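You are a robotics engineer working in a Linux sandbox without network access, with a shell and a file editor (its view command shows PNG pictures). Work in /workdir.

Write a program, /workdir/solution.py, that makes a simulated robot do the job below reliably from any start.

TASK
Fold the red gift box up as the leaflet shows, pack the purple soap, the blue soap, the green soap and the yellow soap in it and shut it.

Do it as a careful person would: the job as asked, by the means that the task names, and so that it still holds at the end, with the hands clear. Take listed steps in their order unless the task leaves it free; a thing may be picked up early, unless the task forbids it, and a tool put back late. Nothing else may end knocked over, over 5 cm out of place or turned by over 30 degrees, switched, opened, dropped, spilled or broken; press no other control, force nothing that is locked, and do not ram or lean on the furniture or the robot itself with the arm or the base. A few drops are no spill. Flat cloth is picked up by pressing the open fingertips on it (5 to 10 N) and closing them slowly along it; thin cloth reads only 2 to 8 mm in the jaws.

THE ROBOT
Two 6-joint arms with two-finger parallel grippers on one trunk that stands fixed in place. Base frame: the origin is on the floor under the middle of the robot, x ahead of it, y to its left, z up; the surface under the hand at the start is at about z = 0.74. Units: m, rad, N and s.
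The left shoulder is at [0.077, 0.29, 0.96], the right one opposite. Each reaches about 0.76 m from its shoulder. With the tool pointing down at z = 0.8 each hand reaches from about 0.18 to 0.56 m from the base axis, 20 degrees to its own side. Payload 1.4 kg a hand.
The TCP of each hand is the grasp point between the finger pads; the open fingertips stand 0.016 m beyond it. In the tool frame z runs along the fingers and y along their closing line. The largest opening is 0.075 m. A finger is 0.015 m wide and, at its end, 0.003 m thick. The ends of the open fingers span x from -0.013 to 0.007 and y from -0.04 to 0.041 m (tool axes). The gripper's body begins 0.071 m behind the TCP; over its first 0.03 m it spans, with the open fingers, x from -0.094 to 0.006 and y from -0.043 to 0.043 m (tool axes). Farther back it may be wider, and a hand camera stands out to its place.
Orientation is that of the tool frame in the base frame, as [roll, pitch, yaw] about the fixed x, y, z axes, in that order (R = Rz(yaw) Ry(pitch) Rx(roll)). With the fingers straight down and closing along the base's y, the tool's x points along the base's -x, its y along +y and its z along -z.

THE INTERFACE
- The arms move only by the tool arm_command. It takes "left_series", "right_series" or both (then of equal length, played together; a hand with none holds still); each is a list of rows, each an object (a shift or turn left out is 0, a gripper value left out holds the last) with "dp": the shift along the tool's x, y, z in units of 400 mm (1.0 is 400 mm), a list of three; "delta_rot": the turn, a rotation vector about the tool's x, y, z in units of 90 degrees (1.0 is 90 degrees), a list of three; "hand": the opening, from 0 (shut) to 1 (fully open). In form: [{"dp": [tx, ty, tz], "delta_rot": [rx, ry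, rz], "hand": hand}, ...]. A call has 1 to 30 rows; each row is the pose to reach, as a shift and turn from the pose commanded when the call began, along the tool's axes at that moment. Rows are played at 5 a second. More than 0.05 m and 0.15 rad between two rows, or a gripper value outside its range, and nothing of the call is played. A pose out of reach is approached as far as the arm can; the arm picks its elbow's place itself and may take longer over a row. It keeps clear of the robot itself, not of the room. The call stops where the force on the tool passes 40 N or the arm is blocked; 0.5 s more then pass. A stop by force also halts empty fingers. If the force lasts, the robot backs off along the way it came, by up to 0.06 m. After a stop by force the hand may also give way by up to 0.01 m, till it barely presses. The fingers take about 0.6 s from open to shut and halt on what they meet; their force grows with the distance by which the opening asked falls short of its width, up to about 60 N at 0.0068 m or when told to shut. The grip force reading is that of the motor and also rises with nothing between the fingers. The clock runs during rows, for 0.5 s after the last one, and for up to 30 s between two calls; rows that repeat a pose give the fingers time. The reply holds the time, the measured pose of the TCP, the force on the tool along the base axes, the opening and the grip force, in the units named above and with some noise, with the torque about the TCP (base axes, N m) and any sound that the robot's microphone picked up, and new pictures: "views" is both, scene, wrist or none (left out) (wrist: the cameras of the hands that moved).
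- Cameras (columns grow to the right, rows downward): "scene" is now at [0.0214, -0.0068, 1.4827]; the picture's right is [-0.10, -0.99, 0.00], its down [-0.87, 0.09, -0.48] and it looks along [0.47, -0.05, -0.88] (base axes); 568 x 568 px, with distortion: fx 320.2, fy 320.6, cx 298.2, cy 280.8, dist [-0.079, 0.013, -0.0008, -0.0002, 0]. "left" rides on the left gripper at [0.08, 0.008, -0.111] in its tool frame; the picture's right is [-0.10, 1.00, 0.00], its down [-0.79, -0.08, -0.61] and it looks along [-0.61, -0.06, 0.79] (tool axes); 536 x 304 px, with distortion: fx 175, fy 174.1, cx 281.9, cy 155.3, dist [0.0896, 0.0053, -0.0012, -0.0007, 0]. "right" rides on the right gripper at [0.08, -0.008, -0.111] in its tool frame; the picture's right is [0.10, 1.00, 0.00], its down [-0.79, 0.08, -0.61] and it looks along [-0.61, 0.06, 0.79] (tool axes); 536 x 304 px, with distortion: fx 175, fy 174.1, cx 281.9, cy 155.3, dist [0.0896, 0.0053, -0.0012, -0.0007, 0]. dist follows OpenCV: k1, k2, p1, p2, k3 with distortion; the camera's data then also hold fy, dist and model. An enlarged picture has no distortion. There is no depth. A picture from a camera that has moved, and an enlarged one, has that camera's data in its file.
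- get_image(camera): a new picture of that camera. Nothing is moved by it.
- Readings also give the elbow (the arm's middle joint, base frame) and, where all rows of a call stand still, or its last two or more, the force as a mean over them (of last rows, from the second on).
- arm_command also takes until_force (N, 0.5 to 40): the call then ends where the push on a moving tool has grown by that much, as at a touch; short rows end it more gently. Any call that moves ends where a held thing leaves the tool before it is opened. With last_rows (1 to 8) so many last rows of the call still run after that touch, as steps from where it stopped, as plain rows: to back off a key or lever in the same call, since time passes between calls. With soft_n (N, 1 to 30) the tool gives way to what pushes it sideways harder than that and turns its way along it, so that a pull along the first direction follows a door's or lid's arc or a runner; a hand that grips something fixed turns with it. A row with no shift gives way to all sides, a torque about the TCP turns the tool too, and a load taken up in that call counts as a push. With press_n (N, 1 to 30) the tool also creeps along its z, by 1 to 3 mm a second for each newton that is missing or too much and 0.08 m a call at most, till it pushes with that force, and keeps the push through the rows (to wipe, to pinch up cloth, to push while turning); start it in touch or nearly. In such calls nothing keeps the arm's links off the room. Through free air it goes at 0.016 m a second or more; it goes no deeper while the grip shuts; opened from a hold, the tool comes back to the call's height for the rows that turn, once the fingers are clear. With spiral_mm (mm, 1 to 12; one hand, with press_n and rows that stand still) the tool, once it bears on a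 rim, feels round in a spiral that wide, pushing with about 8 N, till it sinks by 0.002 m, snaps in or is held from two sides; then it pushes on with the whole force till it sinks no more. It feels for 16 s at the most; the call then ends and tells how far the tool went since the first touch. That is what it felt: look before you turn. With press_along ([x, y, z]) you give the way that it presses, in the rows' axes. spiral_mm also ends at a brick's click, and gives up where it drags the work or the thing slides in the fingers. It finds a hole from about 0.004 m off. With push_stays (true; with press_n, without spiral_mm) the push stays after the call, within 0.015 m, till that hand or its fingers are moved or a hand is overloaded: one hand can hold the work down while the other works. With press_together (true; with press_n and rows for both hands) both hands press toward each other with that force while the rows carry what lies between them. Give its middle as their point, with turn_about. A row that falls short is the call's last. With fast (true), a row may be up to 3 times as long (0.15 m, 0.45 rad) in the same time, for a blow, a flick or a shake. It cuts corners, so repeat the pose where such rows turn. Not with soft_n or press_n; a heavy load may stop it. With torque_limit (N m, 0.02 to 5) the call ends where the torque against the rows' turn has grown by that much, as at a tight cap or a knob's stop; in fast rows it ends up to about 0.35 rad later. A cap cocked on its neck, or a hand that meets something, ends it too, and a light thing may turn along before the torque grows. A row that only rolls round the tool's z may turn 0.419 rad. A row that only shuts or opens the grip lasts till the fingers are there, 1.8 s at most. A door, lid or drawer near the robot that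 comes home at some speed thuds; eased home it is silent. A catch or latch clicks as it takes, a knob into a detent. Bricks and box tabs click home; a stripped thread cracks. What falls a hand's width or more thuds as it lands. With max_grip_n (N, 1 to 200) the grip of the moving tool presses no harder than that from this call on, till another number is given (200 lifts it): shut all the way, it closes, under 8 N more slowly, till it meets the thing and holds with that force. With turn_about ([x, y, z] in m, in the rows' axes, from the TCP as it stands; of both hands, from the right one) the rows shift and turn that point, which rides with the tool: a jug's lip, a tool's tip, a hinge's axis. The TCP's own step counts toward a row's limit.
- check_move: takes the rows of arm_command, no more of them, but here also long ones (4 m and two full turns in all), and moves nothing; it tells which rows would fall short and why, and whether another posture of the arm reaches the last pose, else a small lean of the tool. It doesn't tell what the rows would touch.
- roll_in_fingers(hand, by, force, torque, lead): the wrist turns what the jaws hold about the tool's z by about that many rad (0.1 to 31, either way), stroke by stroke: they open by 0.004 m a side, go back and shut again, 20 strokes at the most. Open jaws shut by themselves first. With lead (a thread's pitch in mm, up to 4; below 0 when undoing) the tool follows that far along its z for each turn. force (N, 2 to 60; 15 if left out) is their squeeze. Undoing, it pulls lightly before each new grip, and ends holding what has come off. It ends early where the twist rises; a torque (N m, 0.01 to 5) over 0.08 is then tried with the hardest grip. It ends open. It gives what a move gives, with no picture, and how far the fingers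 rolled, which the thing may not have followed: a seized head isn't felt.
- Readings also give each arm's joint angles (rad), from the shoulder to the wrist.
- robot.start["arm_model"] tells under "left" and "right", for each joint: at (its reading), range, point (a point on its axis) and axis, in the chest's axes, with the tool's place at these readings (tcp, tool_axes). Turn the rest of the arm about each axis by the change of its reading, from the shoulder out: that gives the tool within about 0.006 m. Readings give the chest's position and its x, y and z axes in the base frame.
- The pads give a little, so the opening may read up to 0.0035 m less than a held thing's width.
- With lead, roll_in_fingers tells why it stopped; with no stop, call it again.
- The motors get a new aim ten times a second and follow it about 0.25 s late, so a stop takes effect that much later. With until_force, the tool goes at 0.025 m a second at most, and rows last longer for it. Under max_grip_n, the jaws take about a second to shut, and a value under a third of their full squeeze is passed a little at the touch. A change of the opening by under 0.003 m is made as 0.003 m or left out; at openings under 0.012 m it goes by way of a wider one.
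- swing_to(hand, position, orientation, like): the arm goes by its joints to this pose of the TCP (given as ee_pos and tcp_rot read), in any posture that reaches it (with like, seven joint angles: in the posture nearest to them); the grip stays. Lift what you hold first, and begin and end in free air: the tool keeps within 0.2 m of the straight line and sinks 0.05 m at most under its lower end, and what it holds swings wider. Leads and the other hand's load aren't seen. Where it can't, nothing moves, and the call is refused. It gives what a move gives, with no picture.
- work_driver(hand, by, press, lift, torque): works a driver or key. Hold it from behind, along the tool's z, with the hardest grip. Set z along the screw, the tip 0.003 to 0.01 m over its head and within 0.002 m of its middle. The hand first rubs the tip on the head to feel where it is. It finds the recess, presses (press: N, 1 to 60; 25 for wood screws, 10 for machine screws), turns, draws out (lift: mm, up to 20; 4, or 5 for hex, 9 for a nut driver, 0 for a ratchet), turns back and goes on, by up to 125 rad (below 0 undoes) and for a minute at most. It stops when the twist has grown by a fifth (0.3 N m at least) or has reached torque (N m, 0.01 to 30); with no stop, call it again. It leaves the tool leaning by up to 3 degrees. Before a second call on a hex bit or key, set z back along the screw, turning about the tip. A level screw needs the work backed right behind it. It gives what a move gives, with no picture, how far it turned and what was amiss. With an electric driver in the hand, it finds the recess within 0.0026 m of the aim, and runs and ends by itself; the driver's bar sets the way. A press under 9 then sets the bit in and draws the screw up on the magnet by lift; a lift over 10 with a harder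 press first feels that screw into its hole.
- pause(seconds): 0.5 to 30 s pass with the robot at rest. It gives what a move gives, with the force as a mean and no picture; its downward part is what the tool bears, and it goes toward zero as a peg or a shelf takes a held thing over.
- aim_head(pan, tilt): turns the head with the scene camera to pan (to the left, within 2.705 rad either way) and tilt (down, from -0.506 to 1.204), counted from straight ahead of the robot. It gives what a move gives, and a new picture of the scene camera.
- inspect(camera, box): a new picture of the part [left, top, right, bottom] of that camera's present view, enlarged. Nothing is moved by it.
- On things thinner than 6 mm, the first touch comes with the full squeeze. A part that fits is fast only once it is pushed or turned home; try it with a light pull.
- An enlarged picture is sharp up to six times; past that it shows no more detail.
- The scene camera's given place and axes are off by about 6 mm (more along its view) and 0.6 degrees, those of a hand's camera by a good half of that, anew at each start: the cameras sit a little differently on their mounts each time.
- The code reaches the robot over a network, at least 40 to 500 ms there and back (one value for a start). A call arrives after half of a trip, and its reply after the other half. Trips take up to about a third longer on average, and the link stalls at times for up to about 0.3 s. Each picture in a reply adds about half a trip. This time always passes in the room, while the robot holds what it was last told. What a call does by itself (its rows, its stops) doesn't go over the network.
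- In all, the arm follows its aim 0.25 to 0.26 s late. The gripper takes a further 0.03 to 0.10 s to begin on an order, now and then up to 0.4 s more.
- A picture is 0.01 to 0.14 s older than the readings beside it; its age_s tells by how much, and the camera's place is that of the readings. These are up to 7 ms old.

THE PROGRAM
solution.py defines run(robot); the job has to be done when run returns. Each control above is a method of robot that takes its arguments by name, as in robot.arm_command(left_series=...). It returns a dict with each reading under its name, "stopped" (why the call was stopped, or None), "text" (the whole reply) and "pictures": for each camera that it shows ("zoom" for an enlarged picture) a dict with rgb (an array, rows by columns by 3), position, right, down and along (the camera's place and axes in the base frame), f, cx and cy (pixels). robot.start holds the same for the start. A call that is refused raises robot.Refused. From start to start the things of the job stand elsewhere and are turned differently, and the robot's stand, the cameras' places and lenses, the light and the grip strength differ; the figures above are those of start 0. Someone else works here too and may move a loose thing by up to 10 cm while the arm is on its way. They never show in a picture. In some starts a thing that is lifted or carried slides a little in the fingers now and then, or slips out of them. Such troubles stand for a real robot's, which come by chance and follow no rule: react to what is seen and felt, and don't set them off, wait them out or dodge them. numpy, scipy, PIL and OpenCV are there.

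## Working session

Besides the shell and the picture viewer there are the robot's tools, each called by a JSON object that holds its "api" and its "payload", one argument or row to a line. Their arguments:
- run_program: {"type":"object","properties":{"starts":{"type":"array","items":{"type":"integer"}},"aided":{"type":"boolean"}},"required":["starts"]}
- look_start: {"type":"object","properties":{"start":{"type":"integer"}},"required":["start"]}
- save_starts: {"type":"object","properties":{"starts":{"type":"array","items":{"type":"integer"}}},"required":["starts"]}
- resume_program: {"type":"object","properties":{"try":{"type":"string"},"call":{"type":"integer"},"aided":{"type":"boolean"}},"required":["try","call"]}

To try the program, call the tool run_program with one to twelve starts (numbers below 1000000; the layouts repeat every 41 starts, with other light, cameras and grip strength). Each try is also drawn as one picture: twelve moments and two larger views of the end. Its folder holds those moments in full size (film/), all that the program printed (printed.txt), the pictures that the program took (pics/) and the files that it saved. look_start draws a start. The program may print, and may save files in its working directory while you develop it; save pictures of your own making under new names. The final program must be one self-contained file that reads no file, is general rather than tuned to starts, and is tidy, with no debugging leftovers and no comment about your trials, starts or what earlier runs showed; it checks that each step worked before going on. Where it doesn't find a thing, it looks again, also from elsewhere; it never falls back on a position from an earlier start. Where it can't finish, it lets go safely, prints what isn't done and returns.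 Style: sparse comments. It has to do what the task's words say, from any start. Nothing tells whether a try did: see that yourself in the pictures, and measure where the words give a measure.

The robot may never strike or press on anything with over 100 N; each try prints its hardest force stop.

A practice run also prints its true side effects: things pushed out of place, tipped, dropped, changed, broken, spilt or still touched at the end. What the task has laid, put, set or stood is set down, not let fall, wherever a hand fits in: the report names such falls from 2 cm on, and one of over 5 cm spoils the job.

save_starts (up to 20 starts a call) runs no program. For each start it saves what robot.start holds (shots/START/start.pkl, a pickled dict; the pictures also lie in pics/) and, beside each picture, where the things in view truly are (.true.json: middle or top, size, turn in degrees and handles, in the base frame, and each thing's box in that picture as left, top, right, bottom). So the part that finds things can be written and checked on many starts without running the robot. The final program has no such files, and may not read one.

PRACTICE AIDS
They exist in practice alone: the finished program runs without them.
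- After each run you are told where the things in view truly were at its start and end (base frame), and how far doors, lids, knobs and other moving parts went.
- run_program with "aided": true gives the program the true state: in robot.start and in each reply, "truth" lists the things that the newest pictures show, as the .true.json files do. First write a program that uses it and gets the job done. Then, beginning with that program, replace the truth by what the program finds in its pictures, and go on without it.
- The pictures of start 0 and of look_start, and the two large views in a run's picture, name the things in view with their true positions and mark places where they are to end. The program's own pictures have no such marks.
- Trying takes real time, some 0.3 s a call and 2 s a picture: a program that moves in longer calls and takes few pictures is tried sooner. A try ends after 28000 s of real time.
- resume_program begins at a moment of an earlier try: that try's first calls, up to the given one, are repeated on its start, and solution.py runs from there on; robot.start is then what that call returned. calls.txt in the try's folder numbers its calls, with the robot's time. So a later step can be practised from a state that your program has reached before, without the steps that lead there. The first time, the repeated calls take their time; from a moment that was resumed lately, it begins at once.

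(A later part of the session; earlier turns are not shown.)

```bash
cd /workdir && ls runs/074_start1; awk '/job front [lr]/{f=1} f' runs/074_start1/log.txt | cut -c1-200
```

```text
calls.txt
ck143.pkl
ck148.pkl
ck193.pkl
ck212.pkl
ck217.pkl
ck236.pkl
ck252.pkl
ck258.pkl
ck289.pkl
ck343.pkl
ck50.pkl
ck60.pkl
ck82.pkl
ck96.pkl
film
film.png
log.txt
obs.pkl
pics
printed.txt
solution.py
  job front left z [-0.17  0.25 -0.95] x [ 1.   0.  -0.2] p [ -18. -161.] | pin [-30.  31.] [ 0.19 -0.51 -0.84] from 0,0,0
     240 4  0,0,0  w50 e[1 1 0] L[0 0 0] x[0 0 0] F[1 -1 2] t0 | e[1 1 2] F[-2 4 21] t1
     241 6 table 0,0,0  w50 e[0 -1 4] L[0 0 -4] x[0 0 0] F[2 -1 16] t0 | e[1 1 2] F[2 1 5] t1
     242 8 table 0,0,0  w50 e[-1 0 0] L[0 0 -13] x[0 0 0] F[-1 1 18] t0 | e[0 2 1] F[1 -1 17] t1
     244 17 held 8,8,7 true -0,0,0 d [ 0. -0.] w50 e[-5 29 9] L[0 9 -1] x[0 0 0] F[2 -2 0] t0 | e[1 1 1] F[1 5 23] t1
  box 249 103,40,24 moved [-0. -0.] -0.0 err [ 0. -0.] -0.1 [np.float64(0.04)]  side+ 83/83 fe+ 78/77 be+ -37 side- 86/85 fe- 76/75 be- -39/-39
CK 252 tow_box t=568 clock=498
   tow_box 103,40,24 -> 95,172,22
  box 258 92,164,23 moved [6. 6.] 0.2 err [ 0. -0.] -0.5 [np.float64(0.02)]  side+ 83 fe+ 78/77 be+ -37 side- 86/86 fe- 75 be- -39/-39
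CK 258 before front t=585 clock=521
  job front left z [ 0.17  0.14 -0.98] x [ 1.  -0.   0.2] p [   0. -161.] | pin [-11.  50.] [-0.01 -0.17 -0.98] from 0,1,1
     262 4  0,0,0  w50 e[-1 0 0] L[0 0 0] x[0 0 0] F[3 -1 2] t-1 | e[-1 4 -2] F[-1 1 11] t-1
     263 6 table 0,0,0  w50 e[-1 -1 4] L[0 0 -4] x[0 0 0] F[-5 1 12] t-1 | e[-1 4 -2] F[-1 1 10] t-1
     264 8 table 0,0,0  w50 e[-1 -1 0] L[0 0 -13] x[0 0 0] F[1 0 16] t-1 | e[-1 3 -1] F[-1 1 21] t-0
     266 17 held 8,8,7 true 7,8,7 d [ 0. -0.] w51 e[0 1 -4] L[0 9 -1] x[0 0 0] F[-6 -9 -1] t-1 | e[0 4 -1] F[0 3 17] t-0
     267 23  2,2,2  w51 e[1 -2 -1] L[0 0 0] x[0 0 0] F[3 0 2] t-1 | e[1 5 -2] F[-1 3 23] t-0
     268 25 table 2,2,2  w51 e[-4 0 -1] L[0 0 -5] x[0 0 0] F[2 -2 7] t-0 | e[1 5 -2] F[0 1 23] t-0
     270 35 held 13,14,11 true 10,9,8 d [0. 1.] w48 e[-2 -4 -3] L[0 6 -1] x[0 0 0] F[-5 -7 0] t-0 | e[0 5 -2] F[0 -1 22] t-0
     272 36  19,21,13 true 16,13,12 d [1. 1.] w41 e[-1 -8 -2] L[0 4 -1] x[0 0 2] F[-4 -5 -1] t-0 | e[2 6 -2] F[-1 1 22] t-0
     274 37  28,27,13 true 17,38,15 d [1. 1.] w35 e[-1 0 2] L[0 3 0] x[0 1 3] F[-1 -5 1] t-0 | e[0 4 -1] F[-2 1 21] t-0
     276 38  41,33,12 true 26,59,14 d [1. 1.] w31 e[-1 9 1] L[0 3 -1] x[0 2 1] F[3 -5 1] t-0 | e[0 4 -1] F[-1 2 21] t-0
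     278 39  55,36,10 true 42,60,12 d [1. 1.] w31 e[-1 7 0] L[0 3 -2] x[0 0 1] F[4 -4 0] t-0 | e[0 4 -1] F[-1 -1 18] t-1
     280 40  70,38,10 true 52,61,12 d [1. 1.] w31 e[-1 -1 0] L[0 3 -3] x[0 -2 1] F[6 -4 0] t-0 | e[1 7 -2] F[0 -2 19] t-1
     282 41  82,38,10 true 62,63,11 d [1. 1.] w31 e[-1 -3 0] L[0 2 -3] x[0 -1 1] F[5 -6 1] t-0 | e[0 8 -2] F[0 -1 22] t-1
     283 49  41,33,12  w30 e[0 1 -2] L[0 0 0] x[0 0 0] F[-1 0 -1] t-0 | e[-1 2 2] F[-1 -1 -1] t-1
  box 286 92,163,23 moved [0. 1.] 0.2 err [ 1. -0.] -0.3 [np.float64(0.02)]  front 26/29 rim 27/34 inner 15/3 side+ 81 fe+ 79/77 be+ -37 side- 83 fe- 75 be- -39/-39
## VIS[inner15/3]
CK 289 before front t=637 clock=564
  job front left z [ 0.  0. -1.] x [1. 0. 0.] p [  0. -73.] | pin [-39.  56.] [ 0.01 -0.28 -0.96] from 26,27,15
     293 1  26,27,15  w60 e[-1 -1 0] L[0 0 0] x[0 0 0] F[-1 0 1] t-3 | e[-1 0 -1] F[3 1 1] t-3
     294 2  26,27,15  w60 e[-1 -1 0] L[0 0 0] x[0 0 0] F[1 0 1] t-3 | e[0 -1 -1] F[0 0 1] t-3
     295 3  26,27,15  w60 e[-1 -1 -1] L[0 0 0] x[0 0 0] F[0 -1 2] t-3 | e[1 4 -3] F[-1 2 11] t-2
     296 4  26,27,15  w60 e[-1 -1 -1] L[0 0 0] x[0 0 0] F[0 0 1] t-3 | e[0 4 -2] F[0 2 7] t-2
     297 5  26,27,15  w60 e[0 0 -2] L[0 0 0] x[0 0 0] F[-2 -1 -1] t-2 | e[0 3 -2] F[-1 2 14] t-2
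     299 6  57,31,17 true 56,46,5,82,83,82,82 d [ 1. -0.] w60 e[0 3 -1] L[0 1 0] x[0 0 0] F[3 -2 0] t-2 | e[1 3 -2] F[0 3 19] t-2
     301 7  89,35,7 true 85,49,6,89,89,82,82 d [ 1. -0.] w60 e[1 3 -2] L[0 2 -1] x[0 0 0] F[6 -4 2] t-2 | e[3 5 -3] F[-1 2 25] t-2
     303 8  90,50,12 true 91,60,10,99,98,83,84 d [ 1. -0.] w60 e[0 5 -2] L[0 2 -4] x[0 0 0] F[0 -2 3] t-2 | e[2 4 -3] F[0 1 25] t-2
     305 9  90,72,14 true 91,80,15,97,97,88,88 d [ 1. -0.] w60 e[0 1 -2] L[0 0 -5] x[0 0 0] F[2 -1 6] t-2 | e[2 4 -3] F[-1 2 25] t-2
     307 10  90,88,16 true 89,98,18,91,91,90,90 d [ 1. -0.] w54 e[-1 -2 -2] L[0 -1 -6] x[0 0 0] F[1 -1 6] t-2 | e[2 4 -3] F[0 1 24] t-2
     309 11  90,90,32 true 90,98,37,90,90,90,90 d [ 1. -0.] w45 e[-1 -5 0] L[0 -3 -5] x[0 0 0] F[0 0 7] t-2 | e[2 4 -3] F[1 1 25] t-1
     311 12  90,90,48 true 90,98,54,90,90,90,90 d [ 1. -0.] w36 e[0 -6 -2] L[0 -4 -4] x[0 0 0] F[-1 3 4] t-2 | e[3 4 -3] F[0 2 24] t-1
     312 13  90,90,62  w26 e[0 2 1] L[0 0 0] x[0 0 0] F[2 0 3] t-2 | e[3 4 -3] F[-1 2 24] t-1
     314 14 rolled 90,90,76 true 89,89,73,90,90,90,90 d [ 1. -0.] w20 e[1 3 5] L[0 0 0] x[0 0 0] F[1 -2 8] t-2 | e[3 4 -3] F[0 2 23] t-1
     315 15  90,90,90  w20 e[1 6 0] L[0 0 0] x[0 0 0] F[-4 1 4] t-2 | e[3 4 -3] F[-1 1 23] t-1
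     316 16  90,90,90  w20 e[1 6 0] L[0 0 0] x[0 0 0] F[-2 2 3] t-2 | e[3 4 -3] F[0 1 24] t-1
     317 17  90,90,90  w20 e[1 6 0] L[0 0 0] x[0 0 0] F[-3 1 4] t-2 | e[3 4 -3] F[-1 2 23] t-1
     318 18  90,90,90  w20 e[1 6 0] L[0 0 0] x[0 0 0] F[-3 1 4] t-2 | e[3 4 -3] F[-1 2 23] t-1
     319 19  90,90,90  w20 e[1 6 0] L[0 0 0] x[0 0 0] F[-2 1 4] t-2 | e[3 4 -3] F[0 1 23] t-1
     320 20  90,90,90  w20 e[1 6 0] L[0 0 0] x[0 0 0] F[-2 1 4] t-2 | e[3 4 -3] F[0 1 24] t-1
     321 21  90,90,90  w20 e[1 6 0] L[0 0 0] x[0 0 0] F[-2 1 3] t-2 | e[3 4 -3] F[0 1 23] t-1
     323 22  90,90,90 true 89,88,74,90,90,90,90 d [ 1. -0.] w20 e[0 5 2] L[0 0 -4] x[0 0 0] F[2 -1 13] t-2 | e[3 4 -3] F[-2 1 22] t-1
     325 23  90,90,90 true 89,88,74,90,90,90,90 d [ 1. -0.] w20 e[1 6 4] L[0 0 -8] x[0 0 0] F[1 0 19] t-2 | e[3 4 -3] F[0 1 23] t-1
     327 24  90,90,90 true 89,88,75,90,90,90,90 d [ 1. -0.] w21 e[1 8 4] L[0 0 -10] x[0 0 0] F[0 0 21] t-2 | e[3 4 -3] F[-1 1 23] t-1
     329 25 latch 90,90,90 true 89,88,76,90,90,90,90 d [ 1. -0.] w21 e[1 7 3] L[0 0 -10] x[0 0 0] F[0 1 19] t-2 | e[3 4 -3] F[0 1 23] t-1
     330 26  90,90,90  w30 e[1 9 -5] L[0 0 0] x[0 0 0] F[0 2 -1] t-2 | e[3 4 -3] F[-1 1 22] t-1
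     331 27  90,90,90  w30 e[1 9 -5] L[0 0 0] x[0 0 0] F[1 1 -2] t-2 | e[3 4 -3] F[0 1 23] t-1
     333 28  90,90,90 true 88,87,68,90,90,90,90 d [ 1. -0.] w30 e[1 9 -5] L[0 0 0] x[0 0 0] F[0 2 -2] t-2 | e[3 4 -3] F[0 1 23] t-1
     334 29  90,90,90  w31 e[1 6 -4] L[0 0 0] x[0 0 0] F[-2 3 0] t-2 | e[3 4 -3] F[-1 1 24] t-1
     335 30  90,90,90  w30 e[2 1 -3] L[0 0 0] x[0 0 0] F[0 0 -1] t-2 | e[1 3 -2] F[0 1 4] t-2
     336 31  90,90,90  w30 e[2 1 -3] L[0 0 0] x[0 0 0] F[0 0 -1] t-2 | e[1 -1 -2] F[0 0 -2] t-2
     337 32  90,90,90  w30 e[2 1 -3] L[0 0 0] x[0 0 0] F[0 0 -1] t-2 | e[1 -1 -4] F[-1 1 -1] t-2
  box 340 92,163,23 moved [ 0. -0.] -0.1 err [-0. -0.] -0.4 [np.float64(0.07)]  front 53/51 rim 87/57 inner 8/44 side+ 88 fe+ 91/86 be+ -37 side- 91 fe- 90 be- -39/-39
## VIS[inner8/44 rim87/57]
CK 343 end t=703 clock=632
## DONE
```

```bash
cd /workdir && grep -n "max_grip_n" old/dev1/x2.py old/dev1/p1[0-9].py | cut -c1-260 | head; cat runs/044_start26/printed.txt | cut -c1-190 | tail -50; echo ------; cat runs/045_start26/printed.txt | cut -c1-190 | tail -40; tail -25 runs/045_start26/solution.py | cut -c1-240
```

```text
old/dev1/x2.py:337:    del b.room.soaps[i]; b.travel(h,shifted(A,0.05*UP),0.068); b.move(h,A,step=0.015,rest=1); b.play({h:[(A,0.0)]*4},max_grip_n=200); b.sh(h,'got')
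old/dev1/x2.py:338:    b.move(h,shifted(A,0.1*UP)); b.travel(h,shifted(Z,0.09*UP)); b.move(h,shifted(Z,0.001*UP),step=0.02,rest=1); b.play({h:[(Z,0.054)]*4+[shifted(Z,0.04*UP),shifted(Z,0.08*UP)]},max_grip_n=200); b.room.soaps[i]=goal
old/dev1/x2.py:472:    b.park(h); pin(b,o,Tp,14); T0=V[0][0]; b.travel(h,backed(T0,0.045),0.025); b.move(h,T0,step=0.015,rest=1); b.play({h:[(T0,0)]*8},max_grip_n=15); b.sh(h,'pinched')
old/dev1/x2.py:474:    back=[s[0] for s in V[::-1] if s[2].angles['back']>40]; b.play({h:back+[(back[-1],0.025)]*3+[backed(back[-1],0.04)]},max_grip_n=200); see_back(b); b.park(h); see_back(b); b.mark('raised')
[(18.0, np.float64(19.2), 'left', (1, 15, 0, 0, 0))]
153 pin r [-17.9  67.1  -1.8] e [-16. -35.  17.] [-8.  2. -0.] F [ 1.  1. 23.] o 0.0
155 in l [  -2.1 -166.1    5.4] e [-0.  0.  1.] [ 0. -0. -0.] F [-0. -1.  3.] o 50.0
156 8 l [  -0.8 -143.3   48. ] e [ -1. -13.  -4.] [-4.  1. -1.] F [-0. -4. -1.] o 40.6
       157 front 12 rim 30 inner 12 side+ 88 fe+ 76 be+ -40 side- 81 fe- 78 be- -33 [[0.326, 0.057, 0.741], 170.0, 0] 
158 2 l [ -2.2 -89.7  77.5] e [ 0. -8. -2.] [-2.  1. -0.] F [-0. -4.  1.] o 30.4
       159 front 45 rim 54 inner 14 side+ 83 fe+ 80 be+ -40 side- 81 fe- 78 be- -33 [[0.326, 0.057, 0.741], 170.0, 0] 
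160 4 l [ -2.3 -48.1  76.7] e [ 1. -4. -0.] [-1.  0. -0.] F [ 3. -2.  2.] o 30.3
       161 front 77 rim 52 inner 11 side+ 81 fe+ 87 be+ -40 side- 81 fe- 87 be- -33 [[0.326, 0.057, 0.741], 170.0, 0] 
       164 front 38 rim 27 inner 3 side+ 80 fe+ 76 be+ -40 side- 81 fe- 78 be- -33 [[0.326, 0.057, 0.741], 170.0, 0] 
       168 front 38 rim 27 inner 3 side+ 80 fe+ 76 be+ -40 side- 81 fe- 78 be- -33 [[0.326, 0.057, 0.741], 170.0, 0] 
MARK front 168
[(np.float64(7.5), np.float64(18.3), 'left', (1, 0, -20)), (np.float64(6.5), np.float64(20.5), 'left', (1, 10, -20)), (np.float64(1.8), np.float64(20.3), 'left', (1, 0, 0))]
171 pin r [15.9 61.2 -2.8] e [-16. -37.  19.] [-9.  2. -1.] F [ 0.  1. 20.] o 0.0
173 in l [  -1.2 -200.6   62.8] e [-1. -0.  1.] [-0. -0.  0.] F [-0.  0.  1.] o 60.2
174 0 l [  -0.  -184.8   62.6] e [-0.  0.  0.] [-0. -0. -0.] F [ 1. -1. -0.] o 60.2
       175 front 38 rim 27 inner 3 side+ 80 fe+ 76 be+ -40 side- 81 fe- 78 be- -33 [[0.326, 0.057, 0.741], 170.0, 0] 
176 1 l [   0.8 -138.    85.1] e [ 1. -2. -0.] [-1.  0. -0.] F [-0. -1. -3.] o 60.2
       177 front 62 rim 32 inner 4 side+ 78 fe+ 82 be+ -40 side- 81 fe- 83 be- -33 [[0.326, 0.057, 0.741], 170.0, 0] 
178 2 l [  1.2 -96.4  83.8] e [ 1. -5. -0.] [-1.  1. -0.] F [ 4. -2.  1.] o 60.0
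       179 front 87 rim 38 inner 6 side+ 78 fe+ 90 be+ -40 side- 81 fe- 90 be- -33 [[0.326, 0.057, 0.741], 170.0, 0] 
180 3 l [  1.7 -83.1  73.7] e [-1. -3.  1.] [-1.  1. -0.] F [ 0. -3.  4.] o 60.0
       181 front 92 rim 47 inner 11 side+ 81 fe+ 98 be+ -40 side- 81 fe- 98 be- -33 [[0.326, 0.057, 0.741], 170.0, 0] 
182 4 l [  1.8 -78.4  58.6] e [-5.  1.  4.] [ 1.  1. -0.] F [-0. -1.  7.] o 60.2
       183 front 91 rim 51 inner 33 side+ 82 fe+ 98 be+ -40 side- 82 fe- 98 be- -33 [[0.326, 0.057, 0.741], 170.0, 0] 
184 5 l [  2.2 -77.   44.7] e [-7.  6.  3.] [2. 2. 0.] F [-0. -0.  5.] o 54.2
       185 front 91 rim 62 inner 47 side+ 86 fe+ 95 be+ -40 side- 86 fe- 95 be- -33 [[0.326, 0.057, 0.741], 170.0, 0] 
186 6 l [  2.1 -80.1  34.8] e [-8.  7.  4.] [2. 2. 0.] F [-1.  1.  5.] o 45.2
       187 front 87 rim 82 inner 47 side+ 88 fe+ 89 be+ -40 side- 88 fe- 89 be- -33 [[0.326, 0.058, 0.741], 170.0, 0] 
188 7 l [  2.  -82.3  26.5] e [-8.  9.  4.] [2. 2. 0.] F [-0.  0.  6.] o 35.4
       189 front 88 rim 87 inner 60 side+ 89 fe+ 89 be+ -40 side- 89 fe- 89 be- -33 [[0.326, 0.058, 0.741], 170.0, 0] 
190 8 l [  2.1 -77.2  21.5] e [-2. -1.  2.] [-0.  0.  0.] F [ 0. -1.  6.] o 23.5
       191 front 89 rim 94 inner 58 side+ 90 fe+ 90 be+ -40 side- 90 fe- 90 be- -33 [[0.326, 0.058, 0.741], 170.0, 0] 
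192 9 l [  2.3 -79.6  19.6] e [-2.  0.  4.] [1. 0. 1.] F [ 2. -0. 16.] o 18.9
       193 front 90 rim 86 inner 76 side+ 90 fe+ 90 be+ -40 side- 89 fe- 90 be- -33 [[0.326, 0.058, 0.741], 170.0, 0] 
194 10 l [  2.7 -81.9  19.2] e [-1.  2.  5.] [1. 0. 1.] F [ 4. -2. 24.] o 13.8
       195 front 90 rim 73 inner 97 side+ 90 fe+ 90 be+ -40 side- 89 fe- 90 be- -33 [[0.326, 0.058, 0.741], 170.0, 0] 
196 shut 55 l [  2.3 -84.6  19.2] e [ 2. -2.  4.] [-0. -0. -0.] F [ 2.  0. 21.] o 8.3
       197 front 90 rim 70 inner 110 side+ 90 fe+ 90 be+ -40 side- 88 fe- 90 be- -33 [[0.326, 0.058, 0.741], 170.0, 0] 
MARK squeezed 197
       199 front 90 rim 70 inner 109 side+ 90 fe+ 90 be+ -40 side- 88 fe- 90 be- -33 [[0.326, 0.058, 0.741], 170.0, 0] 
       203 front 51 rim 50 inner 63 side+ 88 fe+ 86 be+ -40 side- 88 fe- 83 be- -33 [[0.327, 0.059, 0.742], 170.0, 0] 
MARK rolled 203
------
    196  [90.0, 70.2, 109.9] tab [-80.2   2.8]
  ! 197 heard: click, click
197 shut 11 l [  2.4 -85.3  17.7] e [-6.  0.  5.] [ 0.  1. -1.] F [ 2. -1. 17.] o 9.4
    198  [89.6, 80.1, 100.3] tab [-80.1   1.7]
199 down 11 l [  2.7 -85.7  11.6] e [-13.   3.   6.] [ 1.  3. -1.] F [ 1.  1. 17.] o 9.4
    200  [89.6, 82.2, 98.3] tab [-80.2   1.5]
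201 down 11 l [  2.8 -85.1   9.6] e [-13.   3.   7.] [ 1.  3. -1.] F [ 0. -0. 17.] o 9.4
    202  [89.6, 82.2, 98.3] tab [-80.2   1.5]
203 open l [ -0.4 -83.4  14.9] e [-1. -0. -1.] [-0. -0. -0.] F [-0. -1. -0.] o 20.2
    204  [89.5, 81.6, 97.4] tab [-79.    1.6]
205 over l [ -0.6 -82.   60.6] e [-1. -0. -1.] [0. 0. 0.] F [ 1. -1. -1.] o 0.0
    206  [89.5, 81.6, 97.4] tab [-79.    1.6]
207 8 l [  6.4 -84.1  51.9] e [-4.  1.  3.] [ 0.  1. -0.] F [-2. -1. 12.] o 0.0
    208  [89.5, 81.7, 97.4] tab [-79.    1.6]
209 16 l [  7.1 -84.5  51. ] e [-14.   4.   6.] [1. 3. 0.] F [-0.  0. 17.] o 0.0
    210  [89.6, 82.6, 96.5] tab [-79.    1.4]
211 24 l [ 10.2 -85.1  49.2] e [-22.   7.   8.] [1. 5. 0.] F [ 0. -1. 23.] o 0.0
    212  [89.6, 85.3, 93.8] tab [-79.    1.1]
    214  [89.4, 85.2, 93.9] tab [-79.    1.2]
    218  [89.4, 85.2, 93.9] tab [-79.    1.2]
       219 front 89 rim 85 inner 94 side+ 90 fe+ 90 be+ -40 side- 89 fe- 90 be- -33 [[0.326, 0.058, 0.741], 170.0, 0] 
MARK end 219
        sg=np.sign(R[:,1]@B.T[:3,1]); T=pose(apply(F,[r*MM,along*MM,0])-sg*R[:,1]*w*MM/2,R); T,p=touch(F,'inner',T,w*MM,sg)
        f=np.interp(n,[0,2,3,5],[0,2,4,6])*F[:3,2]*(n<8)-UP*3*(n>=8)
        S.append((T,w*MM,X,p,f))
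    return S
def why(b,h,T,w,X,without):
    q,room=b.arm[h].solve(T); P=spheres(h,q,w); R=b.room; d=lambda bl:((distances(P,bl)-RADII)*1000)
    hand=d(X.blocks(without)); hand[np.flatnonzero(np.tile(FINGER[:,2]>-0.02,2))]=99
    return 'room %.0f leaf %.0f plate %.0f box %.0f'%(room*80,d(R.leaflet).min()-15,d(ROBOT_BLOCKS)[:-4].min()-6,hand.min())+' q '+str(q.round(1))
def front(b):
    def key(B):
        K=np.array([(0,0,0),(1,1,1),(2,2,2),(4,4,4),(8,8,7),(12,13,10),(18,20,12),(27,26,12),(40,32,11),(55,36,10),(70,38,10),(82,38,10)],float); K0=np.array([B.angles[n] for n in('front','rim','inner')])
        return [tuple(k) for k in K+K0*np.linspace(1,0,len(K))[:,None]]
    lever(b,['front','rim','inner'],key,44.6,(-25,20),(25,70),N=8,M=0.14,nback=4,first=9)
def tab(b,tag=''):
    b.see(quiet=True,pose_too=False); A=b.box.angles; F=Box(np.eye(4),A).frames()['inner']; print('   ',b.n,tag,[A[n] for n in('front','rim','inner')],'tab',(apply(F,[0.0476,0,0])[1:]*1000).round(1))
def run(robot):
    b=Dev(robot); h='left'; o='right'; B=b.box; R=b.where(h)[:3,:3]; T=pose(B.point(0,-83.2,16),R); tab(b)
    b.play({h:[(b.loaded(h,T,-6*UP),0)]*10},max_grip_n=9); b.sh(h,'shut %.0f'%b.reply[h+'_grip_force']); tab(b)
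    b.play({h:[(b.loaded(h,shifted(T,-0.004*UP),-12*UP),0)]*3}); b.sh(h,'down %.0f'%b.reply[h+'_grip_force']); tab(b)
    b.play({h:[(b.loaded(h,shifted(T,-0.007*UP),-12*UP),0)]*3}); b.sh(h,'down %.0f'%b.reply[h+'_grip_force']); tab(b)
    b.play({h:[(T,0.02)]*3},max_grip_n=200); b.sh(h,'open'); tab(b)
    T=pose(B.point(0,-81.5,54),R); b.play({h:[shifted(T,0.008*UP)]+[(shifted(T,0.008*UP),0)]*3}); b.sh(h,'over'); tab(b)
    for f in(8,16,24): b.play({h:[b.loaded(h,T,-f*UP)]*2}); b.sh(h,f); tab(b)
    b.play({h:[T,shifted(T,0.05*UP)]}); tab(b); b.park(h); unpin(b,o,shifted(b.where(o),0.003*UP)); b.park(o); tab(b); b.see(); b.mark('end')
run=guarded(run)
```

```bash
cd /workdir && for s in 3 14; do echo == $s; awk '/job front [lr]/{f=1} f' runs/074_start$s/log.txt | grep -E "true|job|box|CK" | cut -c1-150 | sed 's/| e.*//' | tail -32; done
```

```text
== 3
  job front left z [ 0.    0.26 -0.97] x [1. 0. 0.] p [   0. -161.] | pin [-24.  47.] [ 0.67 -0.3  -0.68] from 0,1,2
     232 17 held 8,8,7 true 8,6,6 d [-0. 14.] w51 e[4 15 -1] L[0 9 -1] x[0 0 0] F[1 -6 0] t-1 
     236 35 held 13,14,11 true 0,0,0 d [-0. 16.] w47 e[4 20 0] L[0 6 -1] x[0 0 0] F[-3 -1 -1] t-1 
  box 241 96,148,3 moved [ 0. 16.] 1.7 err [-0. -0.] 1.0 [np.float64(0.02)]  front 2 side+ 84 fe+ 77/76 be+ -36/-38 side- 82 fe- 74 be- -35/-37
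CK 242 before front t=574 clock=456
  job front left z [-0.34  0.24 -0.91] x [ 0.9  0.1 -0.3] p [ -18. -162.] | pin [-37.  56.] [ 0.53 -0.31 -0.79] from 2,1,1
     250 17 held 8,8,7 true 7,8,7 d [-0. -0.] w51 e[3 1 -3] L[0 9 -1] x[0 0 0] F[3 -9 2] t-0 
     254 35 held 13,14,11 true 10,9,8 d [1. 0.] w48 e[4 -5 -5] L[0 6 -1] x[0 0 0] F[-1 -8 1] t-1 
     256 36  19,21,13 true 18,13,11 d [1. 0.] w41 e[3 -6 0] L[0 4 -1] x[2 -1 5] F[-4 -7 0] t-1 
     258 37  28,27,13 true 25,23,14 d [0. 1.] w36 e[2 -6 0] L[0 3 0] x[0 1 3] F[3 -6 1] t-1 
     260 38  41,33,12 true 53,22,8 d [0. 1.] w31 e[-1 10 1] L[0 4 -1] x[-1 2 1] F[2 -3 1] t-1 
     262 39  55,36,10 true 69,18,6 d [0. 1.] w31 e[-1 8 0] L[0 3 -2] x[0 0 2] F[2 -3 -1] t-1 
     264 40  70,38,10 true 80,18,5 d [0. 1.] w31 e[-1 1 0] L[0 3 -3] x[0 -1 3] F[-2 -2 -1] t-1 
     266 41  82,38,10 true 90,17,5 d [0. 1.] w31 e[-1 -1 0] L[0 2 -3] x[0 -1 3] F[4 -3 1] t-1 
  box 270 96,146,3 moved [-0.  2.] -0.1 err [-0. -1.] -0.2 [np.float64(0.02)]  front 41 rim 13 inner 3/1 side+ 80 fe+ 78/76 be+ -36/-38 side- 82/82 fe
CK 271 before front t=627 clock=504
  job front left z [-0.34  0.09 -0.94] x [ 0.9  0.  -0.3] p [  0. -73.] | pin [-13.  65.] [ 0.66 -0.01 -0.75] from 41,13,3
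     281 6  65,17,5 true 70,12,2,84,85,78,82 d [ 0. -1.] w60 e[2 3 -3] L[0 1 0] x[0 0 0] F[-4 0 -1] t-3 
     283 7  89,25,7 true 91,20,6,94,96,78,82 d [ 0. -1.] w60 e[1 -3 -3] L[0 2 -1] x[0 0 0] F[-4 -3 1] t-3 
     285 8  90,50,12 true 93,49,13,104,108,79,82 d [ 0. -1.] w60 e[2 -3 -2] L[0 2 -4] x[0 0 0] F[-1 -4 4] t-3 
     287 9  90,72,14 true 92,51,37,106,106,82,82 d [ 0. -1.] w60 e[2 -5 3] L[0 0 -5] x[0 0 0] F[2 -5 17] t-3 
     289 10  90,88,16 true 91,39,70,101,100,85,84 d [ 0. -1.] w54 e[1 -6 7] L[0 -1 -6] x[0 0 0] F[5 -5 26] t-3 
     291 11  90,90,32 true 88,59,81,89,89,86,86 d [ 0. -1.] w45 e[3 -5 -4] L[0 -3 -5] x[0 0 0] F[1 0 5] t-3 
     293 12  90,90,48 true 88,58,94,89,89,87,87 d [ 0. -1.] w36 e[4 -5 -3] L[0 -4 -4] x[0 0 0] F[2 2 3] t-3 
     296 14 rolled 90,90,76 true 89,60,109,90,90,88,88 d [ 0. -1.] w17 e[3 1 0] L[0 0 0] x[0 0 0] F[-3 0 2] t-3 
     305 22  90,90,90 true 90,60,119,90,90,88,88 d [ 0. -1.] w9 e[2 1 -3] L[0 0 -4] x[0 0 0] F[4 -1 7] t-3 
     307 23  90,90,90 true 90,60,119,90,90,88,88 d [ 0. -1.] w9 e[2 2 -1] L[0 0 -8] x[0 0 0] F[0 1 9] t-3 
     309 24  90,90,90 true 90,60,119,90,90,88,88 d [ 0. -1.] w9 e[2 2 -3] L[0 0 -10] x[0 0 0] F[0 0 9] t-3 
     311 25 latch 90,90,90 true 90,60,119,90,90,88,88 d [ 0. -1.] w9 e[2 2 -4] L[0 0 -10] x[0 0 0] F[1 -1 10] t-3 
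     315 28  90,90,90 true 88,49,107,89,89,88,88 d [ 0. -1.] w30 e[2 7 -4] L[0 0 0] x[0 0 0] F[-1 2 -2] t-3 
  box 322 96,146,3 moved [1. 0.] 0.1 err [-1. -0.] 0.9 [np.float64(0.13)]  front 57 rim 8/34 inner 99/71 side+ 88/88 fe+ 90/86 be+ -36/-38 side- 88 fe
CK 323 end t=701 clock=569
== 14
  job front left z [-0.64  0.2  -0.74] x [ 0.8  0.2 -0.6] p [   0. -162.] | pin [-19.  48.] [ 0.08  0.14 -0.99] from 0,0,0
     260 17 held 8,8,7 true 6,7,6 d [1. 1.] w51 e[3 2 -3] L[0 9 -1] x[0 0 0] F[-4 -11 0] t-0 
     264 35 held 13,14,11 true 9,7,6 d [1. 2.] w48 e[3 -4 -9] L[0 6 -1] x[0 0 0] F[3 -6 0] t-2 
     266 36  19,21,13 true 18,11,10 d [1. 2.] w41 e[4 -6 -2] L[0 4 -1] x[6 -1 9] F[1 -5 0] t-2 
     268 37  28,27,13 true 30,13,12 d [-0.  3.] w35 e[0 -5 2] L[0 3 0] x[4 1 7] F[0 -6 0] t-2 
     270 38  41,33,12 true 50,14,13 d [-0.  3.] w30 e[-2 7 4] L[0 4 -1] x[2 2 5] F[0 -6 4] t-2 
     272 39  55,36,10 true 70,8,6 d [-0.  3.] w30 e[-1 6 -1] L[0 3 -2] x[1 1 3] F[-5 -2 0] t-2 
     274 40  70,38,10 true 84,7,6 d [-0.  3.] w30 e[0 2 -2] L[0 3 -3] x[3 -1 5] F[-4 -2 0] t-2 
     276 41  82,38,10 true 91,7,5 d [-0.  3.] w30 e[0 -4 -1] L[0 2 -3] x[4 -1 7] F[1 -2 1] t-2 
  box 280 124,135,-11 moved [-1.  3.] -0.1 err [ 0. -0.] 0.1 [np.float64(0.01)]  front 41/45 rim 0/1 inner 7 side+ 78 fe+ 78 be+ -39/-37 side- 81/80 f
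CK 281 before front t=610 clock=536
  job front left z [-0.34  0.   -0.94] x [ 0.9  0.  -0.3] p [ 25. -73.] | pin [-50.  49.] [ 0.12 -0.3  -0.95] from 41,0,7
     291 6  65,4,9 true 52,2,2,79,80,79,80 d [1. 0.] w60 e[-1 5 -1] L[0 1 0] x[0 0 0] F[-5 -2 0] t-0 
     293 7  89,25,7 true 92,11,9,96,97,79,80 d [1. 0.] w60 e[-5 -1 0] L[0 2 -1] x[0 0 0] F[-5 -2 0] t-0 
     295 8  90,50,12 true 93,40,14,104,108,79,80 d [1. 1.] w60 e[-6 0 0] L[0 2 -4] x[0 0 0] F[1 -2 5] t-0 
     297 9  90,72,14 true 92,57,22,107,107,82,82 d [1. 1.] w60 e[-6 0 3] L[0 0 -5] x[0 0 0] F[5 -1 9] t-0 
     299 10  90,88,16 true 91,50,52,103,103,85,85 d [1. 1.] w54 e[-6 -2 5] L[0 -1 -6] x[0 0 0] F[4 0 16] t-0 
     301 11  90,90,32 true 87,83,53,89,89,88,88 d [1. 1.] w45 e[-5 -8 -1] L[0 -3 -5] x[0 0 0] F[-1 1 3] t-0 
     303 12  90,90,48 true 88,94,57,90,90,90,90 d [1. 1.] w35 e[-5 -9 0] L[0 -4 -4] x[0 0 0] F[-1 2 5] t-0 
     306 14 rolled 90,90,76 true 89,93,67,90,90,90,90 d [1. 1.] w19 e[-5 3 5] L[0 0 0] x[0 0 0] F[-2 -1 8] t-0 
     315 22  90,90,90 true 89,93,67,90,90,90,90 d [1. 0.] w19 e[-5 6 3] L[0 0 -4] x[0 0 0] F[5 2 10] t-0 
     317 23  90,90,90 true 89,93,67,90,90,90,90 d [1. 0.] w19 e[-6 6 7] L[0 0 -8] x[0 0 0] F[-1 0 18] t-0 
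     319 24  90,90,90 true 89,93,68,90,90,90,90 d [1. 0.] w19 e[-7 6 7] L[0 0 -10] x[0 0 0] F[3 1 21] t-0 
     321 25 latch 90,90,90 true 89,93,68,90,90,90,90 d [1. 0.] w19 e[-7 6 7] L[0 0 -10] x[0 0 0] F[2 1 22] t-0 
     325 28  90,90,90 true 88,92,61,90,90,90,90 d [1. 0.] w31 e[-1 9 -3] L[0 0 0] x[0 0 0] F[0 2 0] t-0 
  box 332 121,142,-10 moved [ 4. -6.] 0.8 err [1. 0.] -0.1 [np.float64(0.02)]  front 46 rim 39 inner 37/35 side+ 89/89 fe+ 86 be+ -39/-37 side- 84/84 
CK 333 end t=670 clock=597
```

```bash
cd /workdir && for s in 0 1 3 14 21 26; do echo == $s; awk '/job side/{f=1;n=0} /job front/{f=0} f' runs/074_start$s/log.txt | grep -E "job|  (24|25|26|27|28|29|30|31|32|33) .*true|held|box [0-9]|!" | sed 's/| e.*//; s/\[np.fl.*)\]//' | cut -c1-130; done; awk '/job front [lr]/{f=1} f' runs/074_start21/log.txt | grep -E "true|job" | cut -c1-150 | sed 's/| e.*//'
```

```text
== 0
  job side+ left z [-0.04  0.5  -0.87] x [0.  0.9 0.5] p [107.   0.] | pin [-33.  16.] [-0.18 -0.49 -0.85] from 0
     85 31  27 true 28 d [-1. -1.] w64 e[-1 -3 1] L[-8 0 -13] x[0 0 0] F[5 -3 16] t0 
     89 49 held 28 true 28 d [-1.  0.] w51 e[2 -6 -4] L[-8 0 1] x[0 0 0] F[8 -4 -2] t0 
  box 119 150,-169,-36 moved [-3.  0.] -0.2 err [0. 0.] 0.8   side+ 114 fe+ -17 be+ -22/-16
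   tow_box 150,-169,-36 -> 120,-122,-45
== 1
  job side+ left z [-0.05  0.   -1.  ] x [0. 1. 0.] p [107.   0.] | pin [-17.   1.] [ 0.55 -0.2  -0.81] from 0
     108 31  27 true 24 d [ 0. -0.] w55 e[2 0 2] L[-8 0 -13] x[0 0 0] F[11 0 15] t-0 
     112 49 held 28 true 23 d [-1. -1.] w51 e[-1 0 -2] L[-8 0 1] x[0 0 0] F[9 0 -3] t-1 
  box 140 156,299,-7 moved [-3. -1.] -0.2 err [ 1. -1.] 0.3   side+ 88/89 fe+ -40/-39 be+ -34
   tow_box 156,299,-7 -> 145,307,-9
  box 148 147,305,-9 moved [-2.  2.] 0.3 err [ 1. -0.] 0.3   side+ 87/88 fe+ -40/-39 be+ -36/-39
  job side- right z [ 0.05  0.   -1.  ] x [0. 1. 0.] p [-107.   35.] | pin [31. 54.] [-0.33  0.04 -0.94] from 0
     160 31  27 true 28 d [1. 0.] w64 e[3 -1 2] L[8 0 -13] x[0 0 0] F[-7 -2 19] t-0 
     164 49 held 28 true 29 d [1. 0.] w51 e[3 0 -1] L[8 0 1] x[0 0 0] F[-10 -1 -1] t-1 
  box 190 146,305,-9 moved [ 1. -1.] -0.0 err [ 1. -1.] 0.2   side+ 87/87 fe+ -40/-39 be+ -37 side- 91/91 fe- -37 be- -39/-39
== 3
  job side+ left z [-0.05  0.   -1.  ] x [0. 1. 0.] p [107.   0.] | pin [ -9. -14.] [ 0.55 -0.5  -0.67] from 0
     81 31  27 true 26 d [-1. -1.] w56 e[8 -2 6] L[-8 0 -13] x[0 0 0] F[11 -1 13] t4 
     85 49 held 28 true 30 d [-1. -1.] w52 e[2 -2 2] L[-8 0 1] x[0 0 0] F[4 -2 -2] t2 
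  box 111 148,301,4 moved [-2. -1.] -0.1 err [-0. -0.] 0.4   side+ 88/88 fe+ -39/-38 be+ -38/-38
  job side- right z [ 0.05  0.   -1.  ] x [0. 1. 0.] p [-107.   35.] | pin [33. 39.] [-0.16 -0.5  -0.85] from 0
     124 31  27 true 27 d [ 0. -0.] w62 e[2 -1 1] L[8 0 -13] x[0 0 0] F[-7 -2 17] t-0 
     128 49 held 28 true 27 d [ 0. -0.] w51 e[3 -3 -1] L[8 0 1] x[0 0 0] F[-10 -4 -1] t-1 
  box 154 147,301,4 moved [ 1. -1.] -0.1 err [-0. -0.] 0.3   side+ 88/88 fe+ -39/-38 be+ -38/-38 side- 89 fe- -37 be- -37/-37
== 14
  job side+ left z [-0.04  0.17 -0.98] x [0.  1.  0.2] p [107.   0.] | pin [-17.   1.] [ 0.55 -0.2  -0.81] from 0
     118 31  27 true 0 d [ 0. -1.] w55 e[4 -4 6] L[-8 0 -13] x[0 0 0] F[11 -1 17] t4 
     123 49 held 28 true 0 d [ 0. -1.] w50 e[-49 2 22] L[-8 0 1] x[0 0 0] F[-4 1 -2] t-1 
  box 128 147,178,7 moved [ 0. -0.] 0.1 err [-0. -0.] -0.3   be+ -7/0
  job side+ left z [-0.04  0.5  -0.87] x [0.  0.9 0.5] p [107.  35.] | pin [-29.  34.] [ 0.29 -0.06 -0.96] from 1
     141 31  27 true 27 d [ 0. -1.] w62 e[1 -4 0] L[-8 0 -13] x[0 0 0] F[9 -2 16] t-0 
     145 49 held 28 true 27 d [-1. -0.] w51 e[1 -3 -2] L[-8 0 1] x[0 0 0] F[4 -2 -2] t-0 
  box 171 149,178,7 moved [-2.  0.] 0.3 err [ 0. -1.] -0.0   side+ 88/89 fe+ -37 be+ -37/-37
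  job side- right z [ 0.04 -0.34 -0.94] x [ 0.   0.9 -0.3] p [-107.   35.] | pin [26. 18.] [-0.16  0.58 -0.8 ] from 0
     184 31  27 true 27 d [ 1. -1.] w61 e[2 1 0] L[8 0 -13] x[0 0 0] F[-8 0 15] t0 
     188 49 held 28 true 26 d [ 1. -0.] w51 e[0 1 -3] L[8 0 1] x[0 0 0] F[-13 0 -1] t-1 
  box 212 147,177,7 moved [2. 1.] -0.4 err [ 0. -1.] -0.4   side+ 88 fe+ -36/-36 be+ -37/-37 side- 85/85 fe- -31 be- -31/-31
== 21
  job side+ left z [-0.05  0.   -1.  ] x [0. 1. 0.] p [107.   0.] | pin [-38.   4.] [ 0.42 -0.66 -0.63] from 0
     128 31  27 true 28 d [-4. -1.] w64 e[2 -1 1] L[-8 0 -13] x[0 0 0] F[10 -1 15] t-0 
     132 49 held 28 true 27 d [-5. -1.] w51 e[4 -3 -3] L[-8 0 1] x[0 0 0] F[10 0 -3] t-1 
  box 159 165,-1,-30 moved [-31.  15.] -1.8 err [-1.  0.] 0.7   side+ 83/83 fe+ -36/-36 be+ -36/-36
   tow_box 165,-1,-30 -> 145,76,0
  box 167 152,74,-1 moved [-7.  1.] -0.7 err [-3. -0.] 0.8   side+ 81/81 fe+ -30/-28 be+ -38/-38
   tow_box 152,74,-1 -> 95,74,23
  box 172 98,74,22 moved [-2.  2.] -0.2 err [-3. -1.] 0.8   side+ 79/79 fe+ -29/-28 be+ -36/-37
  job side- left z [ 0.05  0.   -1.  ] x [ 0. -1.  0.] p [-107.  -35.] | pin [-21. -39.] [-0.55  0.17 -0.82] from 0
     184 31  27 true 28 d [-3.  0.] w65 e[1 0 0] L[8 0 -13] x[0 0 0] F[-7 1 18] t-0 
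     188 49 held 28 true 26 d [-3.  0.] w51 e[-2 3 -3] L[8 0 1] x[0 0 0] F[-8 -1 -1] t-2 
  box 214 98,73,22 moved [-0.  0.] -0.1 err [-3. -1.] 0.8   side+ 81 fe+ -29/-28 be+ -36/-37 side- 85/85 fe- -37/-37 be- -38
   tow_box 98,73,22 -> 120,73,-22
  box 220 125,71,-22 moved [-6. -0.] 0.7 err [-1. -1.] 0.8   side+ 79/80 fe+ -36/-37 be+ -37 side- 85 fe- -37/-36 be- -37
== 26
  job side+ left z [-0.04  0.17 -0.98] x [0.  1.  0.2] p [107. -35.] | pin [ 17. -16.] [ 0.38 -0.55 -0.74] from 0
     74 31  27 true 28 d [-2.  1.] w62 e[3 -2 1] L[-8 0 -13] x[0 0 0] F[12 0 10] t-0 
  ! 77 stopped in row 3 (left hand): the force on the tool passed its limit at 43 N (the readings are from after the stop); the co
  box 82 170,126,-13 moved [-1.  0.] -0.2 err [-1.  1.] -0.0   side+ 9 fe+ 3/0 be+ -2
  job side+ left z [-0.12  0.5  -0.86] x [0.1 0.9 0.5] p [113.   0.] | pin [32. 25.] [ 0.13 -0.35 -0.93] from 9
     91 16 held 30 true 28 d [-1.  1.] w51 e[5 -1 -1] L[-8 0 1] x[0 0 0] F[8 -5 -2] t0 
  box 121 172,126,-14 moved [-2. -1.] -0.6 err [0. 1.] -0.6   side+ 124 fe+ -25/-14 be+ -29
   tow_box 172,126,-14 -> 145,122,-34
  job front left z [ 0.    0.26 -0.97] x [1. 0. 0.] p [   0. -161.] | pin [ 2. 16.] [-0.14 -0.3  -0.94] from 0,0,0
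     274 17 held 8,8,7 true 7,9,8 d [-2. -0.] w51 e[2 -6 -3] L[0 9 -1] x[0 0 0] F[-1 -12 -1] t-2 
     279 35 held 13,14,11 true -0,-0,-0 d [-3. -0.] w48 e[-5 21 7] L[0 6 -1] x[0 0 0] F[-4 0 -2] t1 
  job front left z [ 0.    0.14 -0.99] x [1. 0. 0.] p [ -18. -160.] | pin [-22.  55.] [-0.16 -0.11 -0.98] from 0,0,3
     293 17 held 8,8,7 true 5,9,9 d [-3. -1.] w51 e[1 -7 -2] L[0 9 -1] x[0 0 0] F[0 -11 0] t-0 
     297 35 held 13,14,11 true -0,-0,0 d [-3. -1.] w48 e[-6 24 3] L[0 6 -1] x[0 0 0] F[-1 -1 -3] t1 
  job front left z [ 0.17  0.25 -0.95] x [ 1.  -0.   0.2] p [   0. -161.] | pin [22. 58.] [ 0.04 -0.09 -1.  ] from 0,0,1
     311 17 held 8,8,7 true 6,9,9 d [-3. -1.] w51 e[-3 -6 0] L[0 9 -1] x[0 0 0] F[1 -12 0] t0 
     315 35 held 13,14,11 true 0,-0,-0 d [-3. -1.] w46 e[-5 19 2] L[0 6 -1] x[0 0 0] F[-2 0 -2] t-1 
  job front left z [-0.34  0.24 -0.91] x [ 0.9  0.1 -0.3] p [   0. -162.] | pin [-21.  65.] [ 0.03 -0.23 -0.97] from 1,0,2
     329 17 held 8,8,7 true -0,-0,0 d [-3. -1.] w50 e[-4 31 14] L[0 9 -1] x[0 0 0] F[-1 0 -2] t1 
  job front left z [ 0.    0.14 -0.99] x [1. 0. 0.] p [   0. -160.] | pin [19. 62.] [-0.03 -0.29 -0.96] from 1,0,0
     345 17 held 8,8,7 true 6,9,9 d [-3. -0.] w51 e[0 -6 -2] L[0 9 -1] x[0 0 0] F[-1 -11 -1] t-1 
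     349 35 held 13,14,11 true 9,11,10 d [-3.  1.] w48 e[3 -11 -3] L[0 6 -1] x[0 0 0] F[0 -9 1] t-0 
     351 36  19,21,13 true 15,14,13 d [-3.  1.] w42 e[2 -14 0] L[0 4 -1] x[0 -1 5] F[0 -7 0] t-0 
     353 36  19,21,13 true -0,46,19 d [-3.  1.] w42 e[2 0 1] L[0 4 -1] x[0 3 2] F[0 -6 2] t-0 
     355 37  28,27,13 true -0,21,3 d [-3.  1.] w35 e[-5 19 3] L[0 3 0] x[0 3 0] F[0 -1 -1] t-0 
     357 38  41,33,12 true -0,21,3 d [-3.  1.] w30 e[-3 9 0] L[0 3 -1] x[0 -1 0] F[1 -1 0] t-0 
     359 39  55,36,10 true -0,21,3 d [-3.  1.] w30 e[-2 5 0] L[0 3 -2] x[0 -3 1] F[3 -3 0] t-0 
     361 40  70,38,10 true -0,21,3 d [-3.  1.] w30 e[-1 -3 -1] L[0 3 -3] x[0 -4 2] F[4 -3 0] t-0 
     363 41  82,38,10 true -0,21,3 d [-3.  1.] w30 e[-1 -2 0] L[0 2 -3] x[0 -3 3] F[3 -3 0] t-0 
    fold(s,list(places)[:6],jobs,places); checkpoint(s,'end')
```

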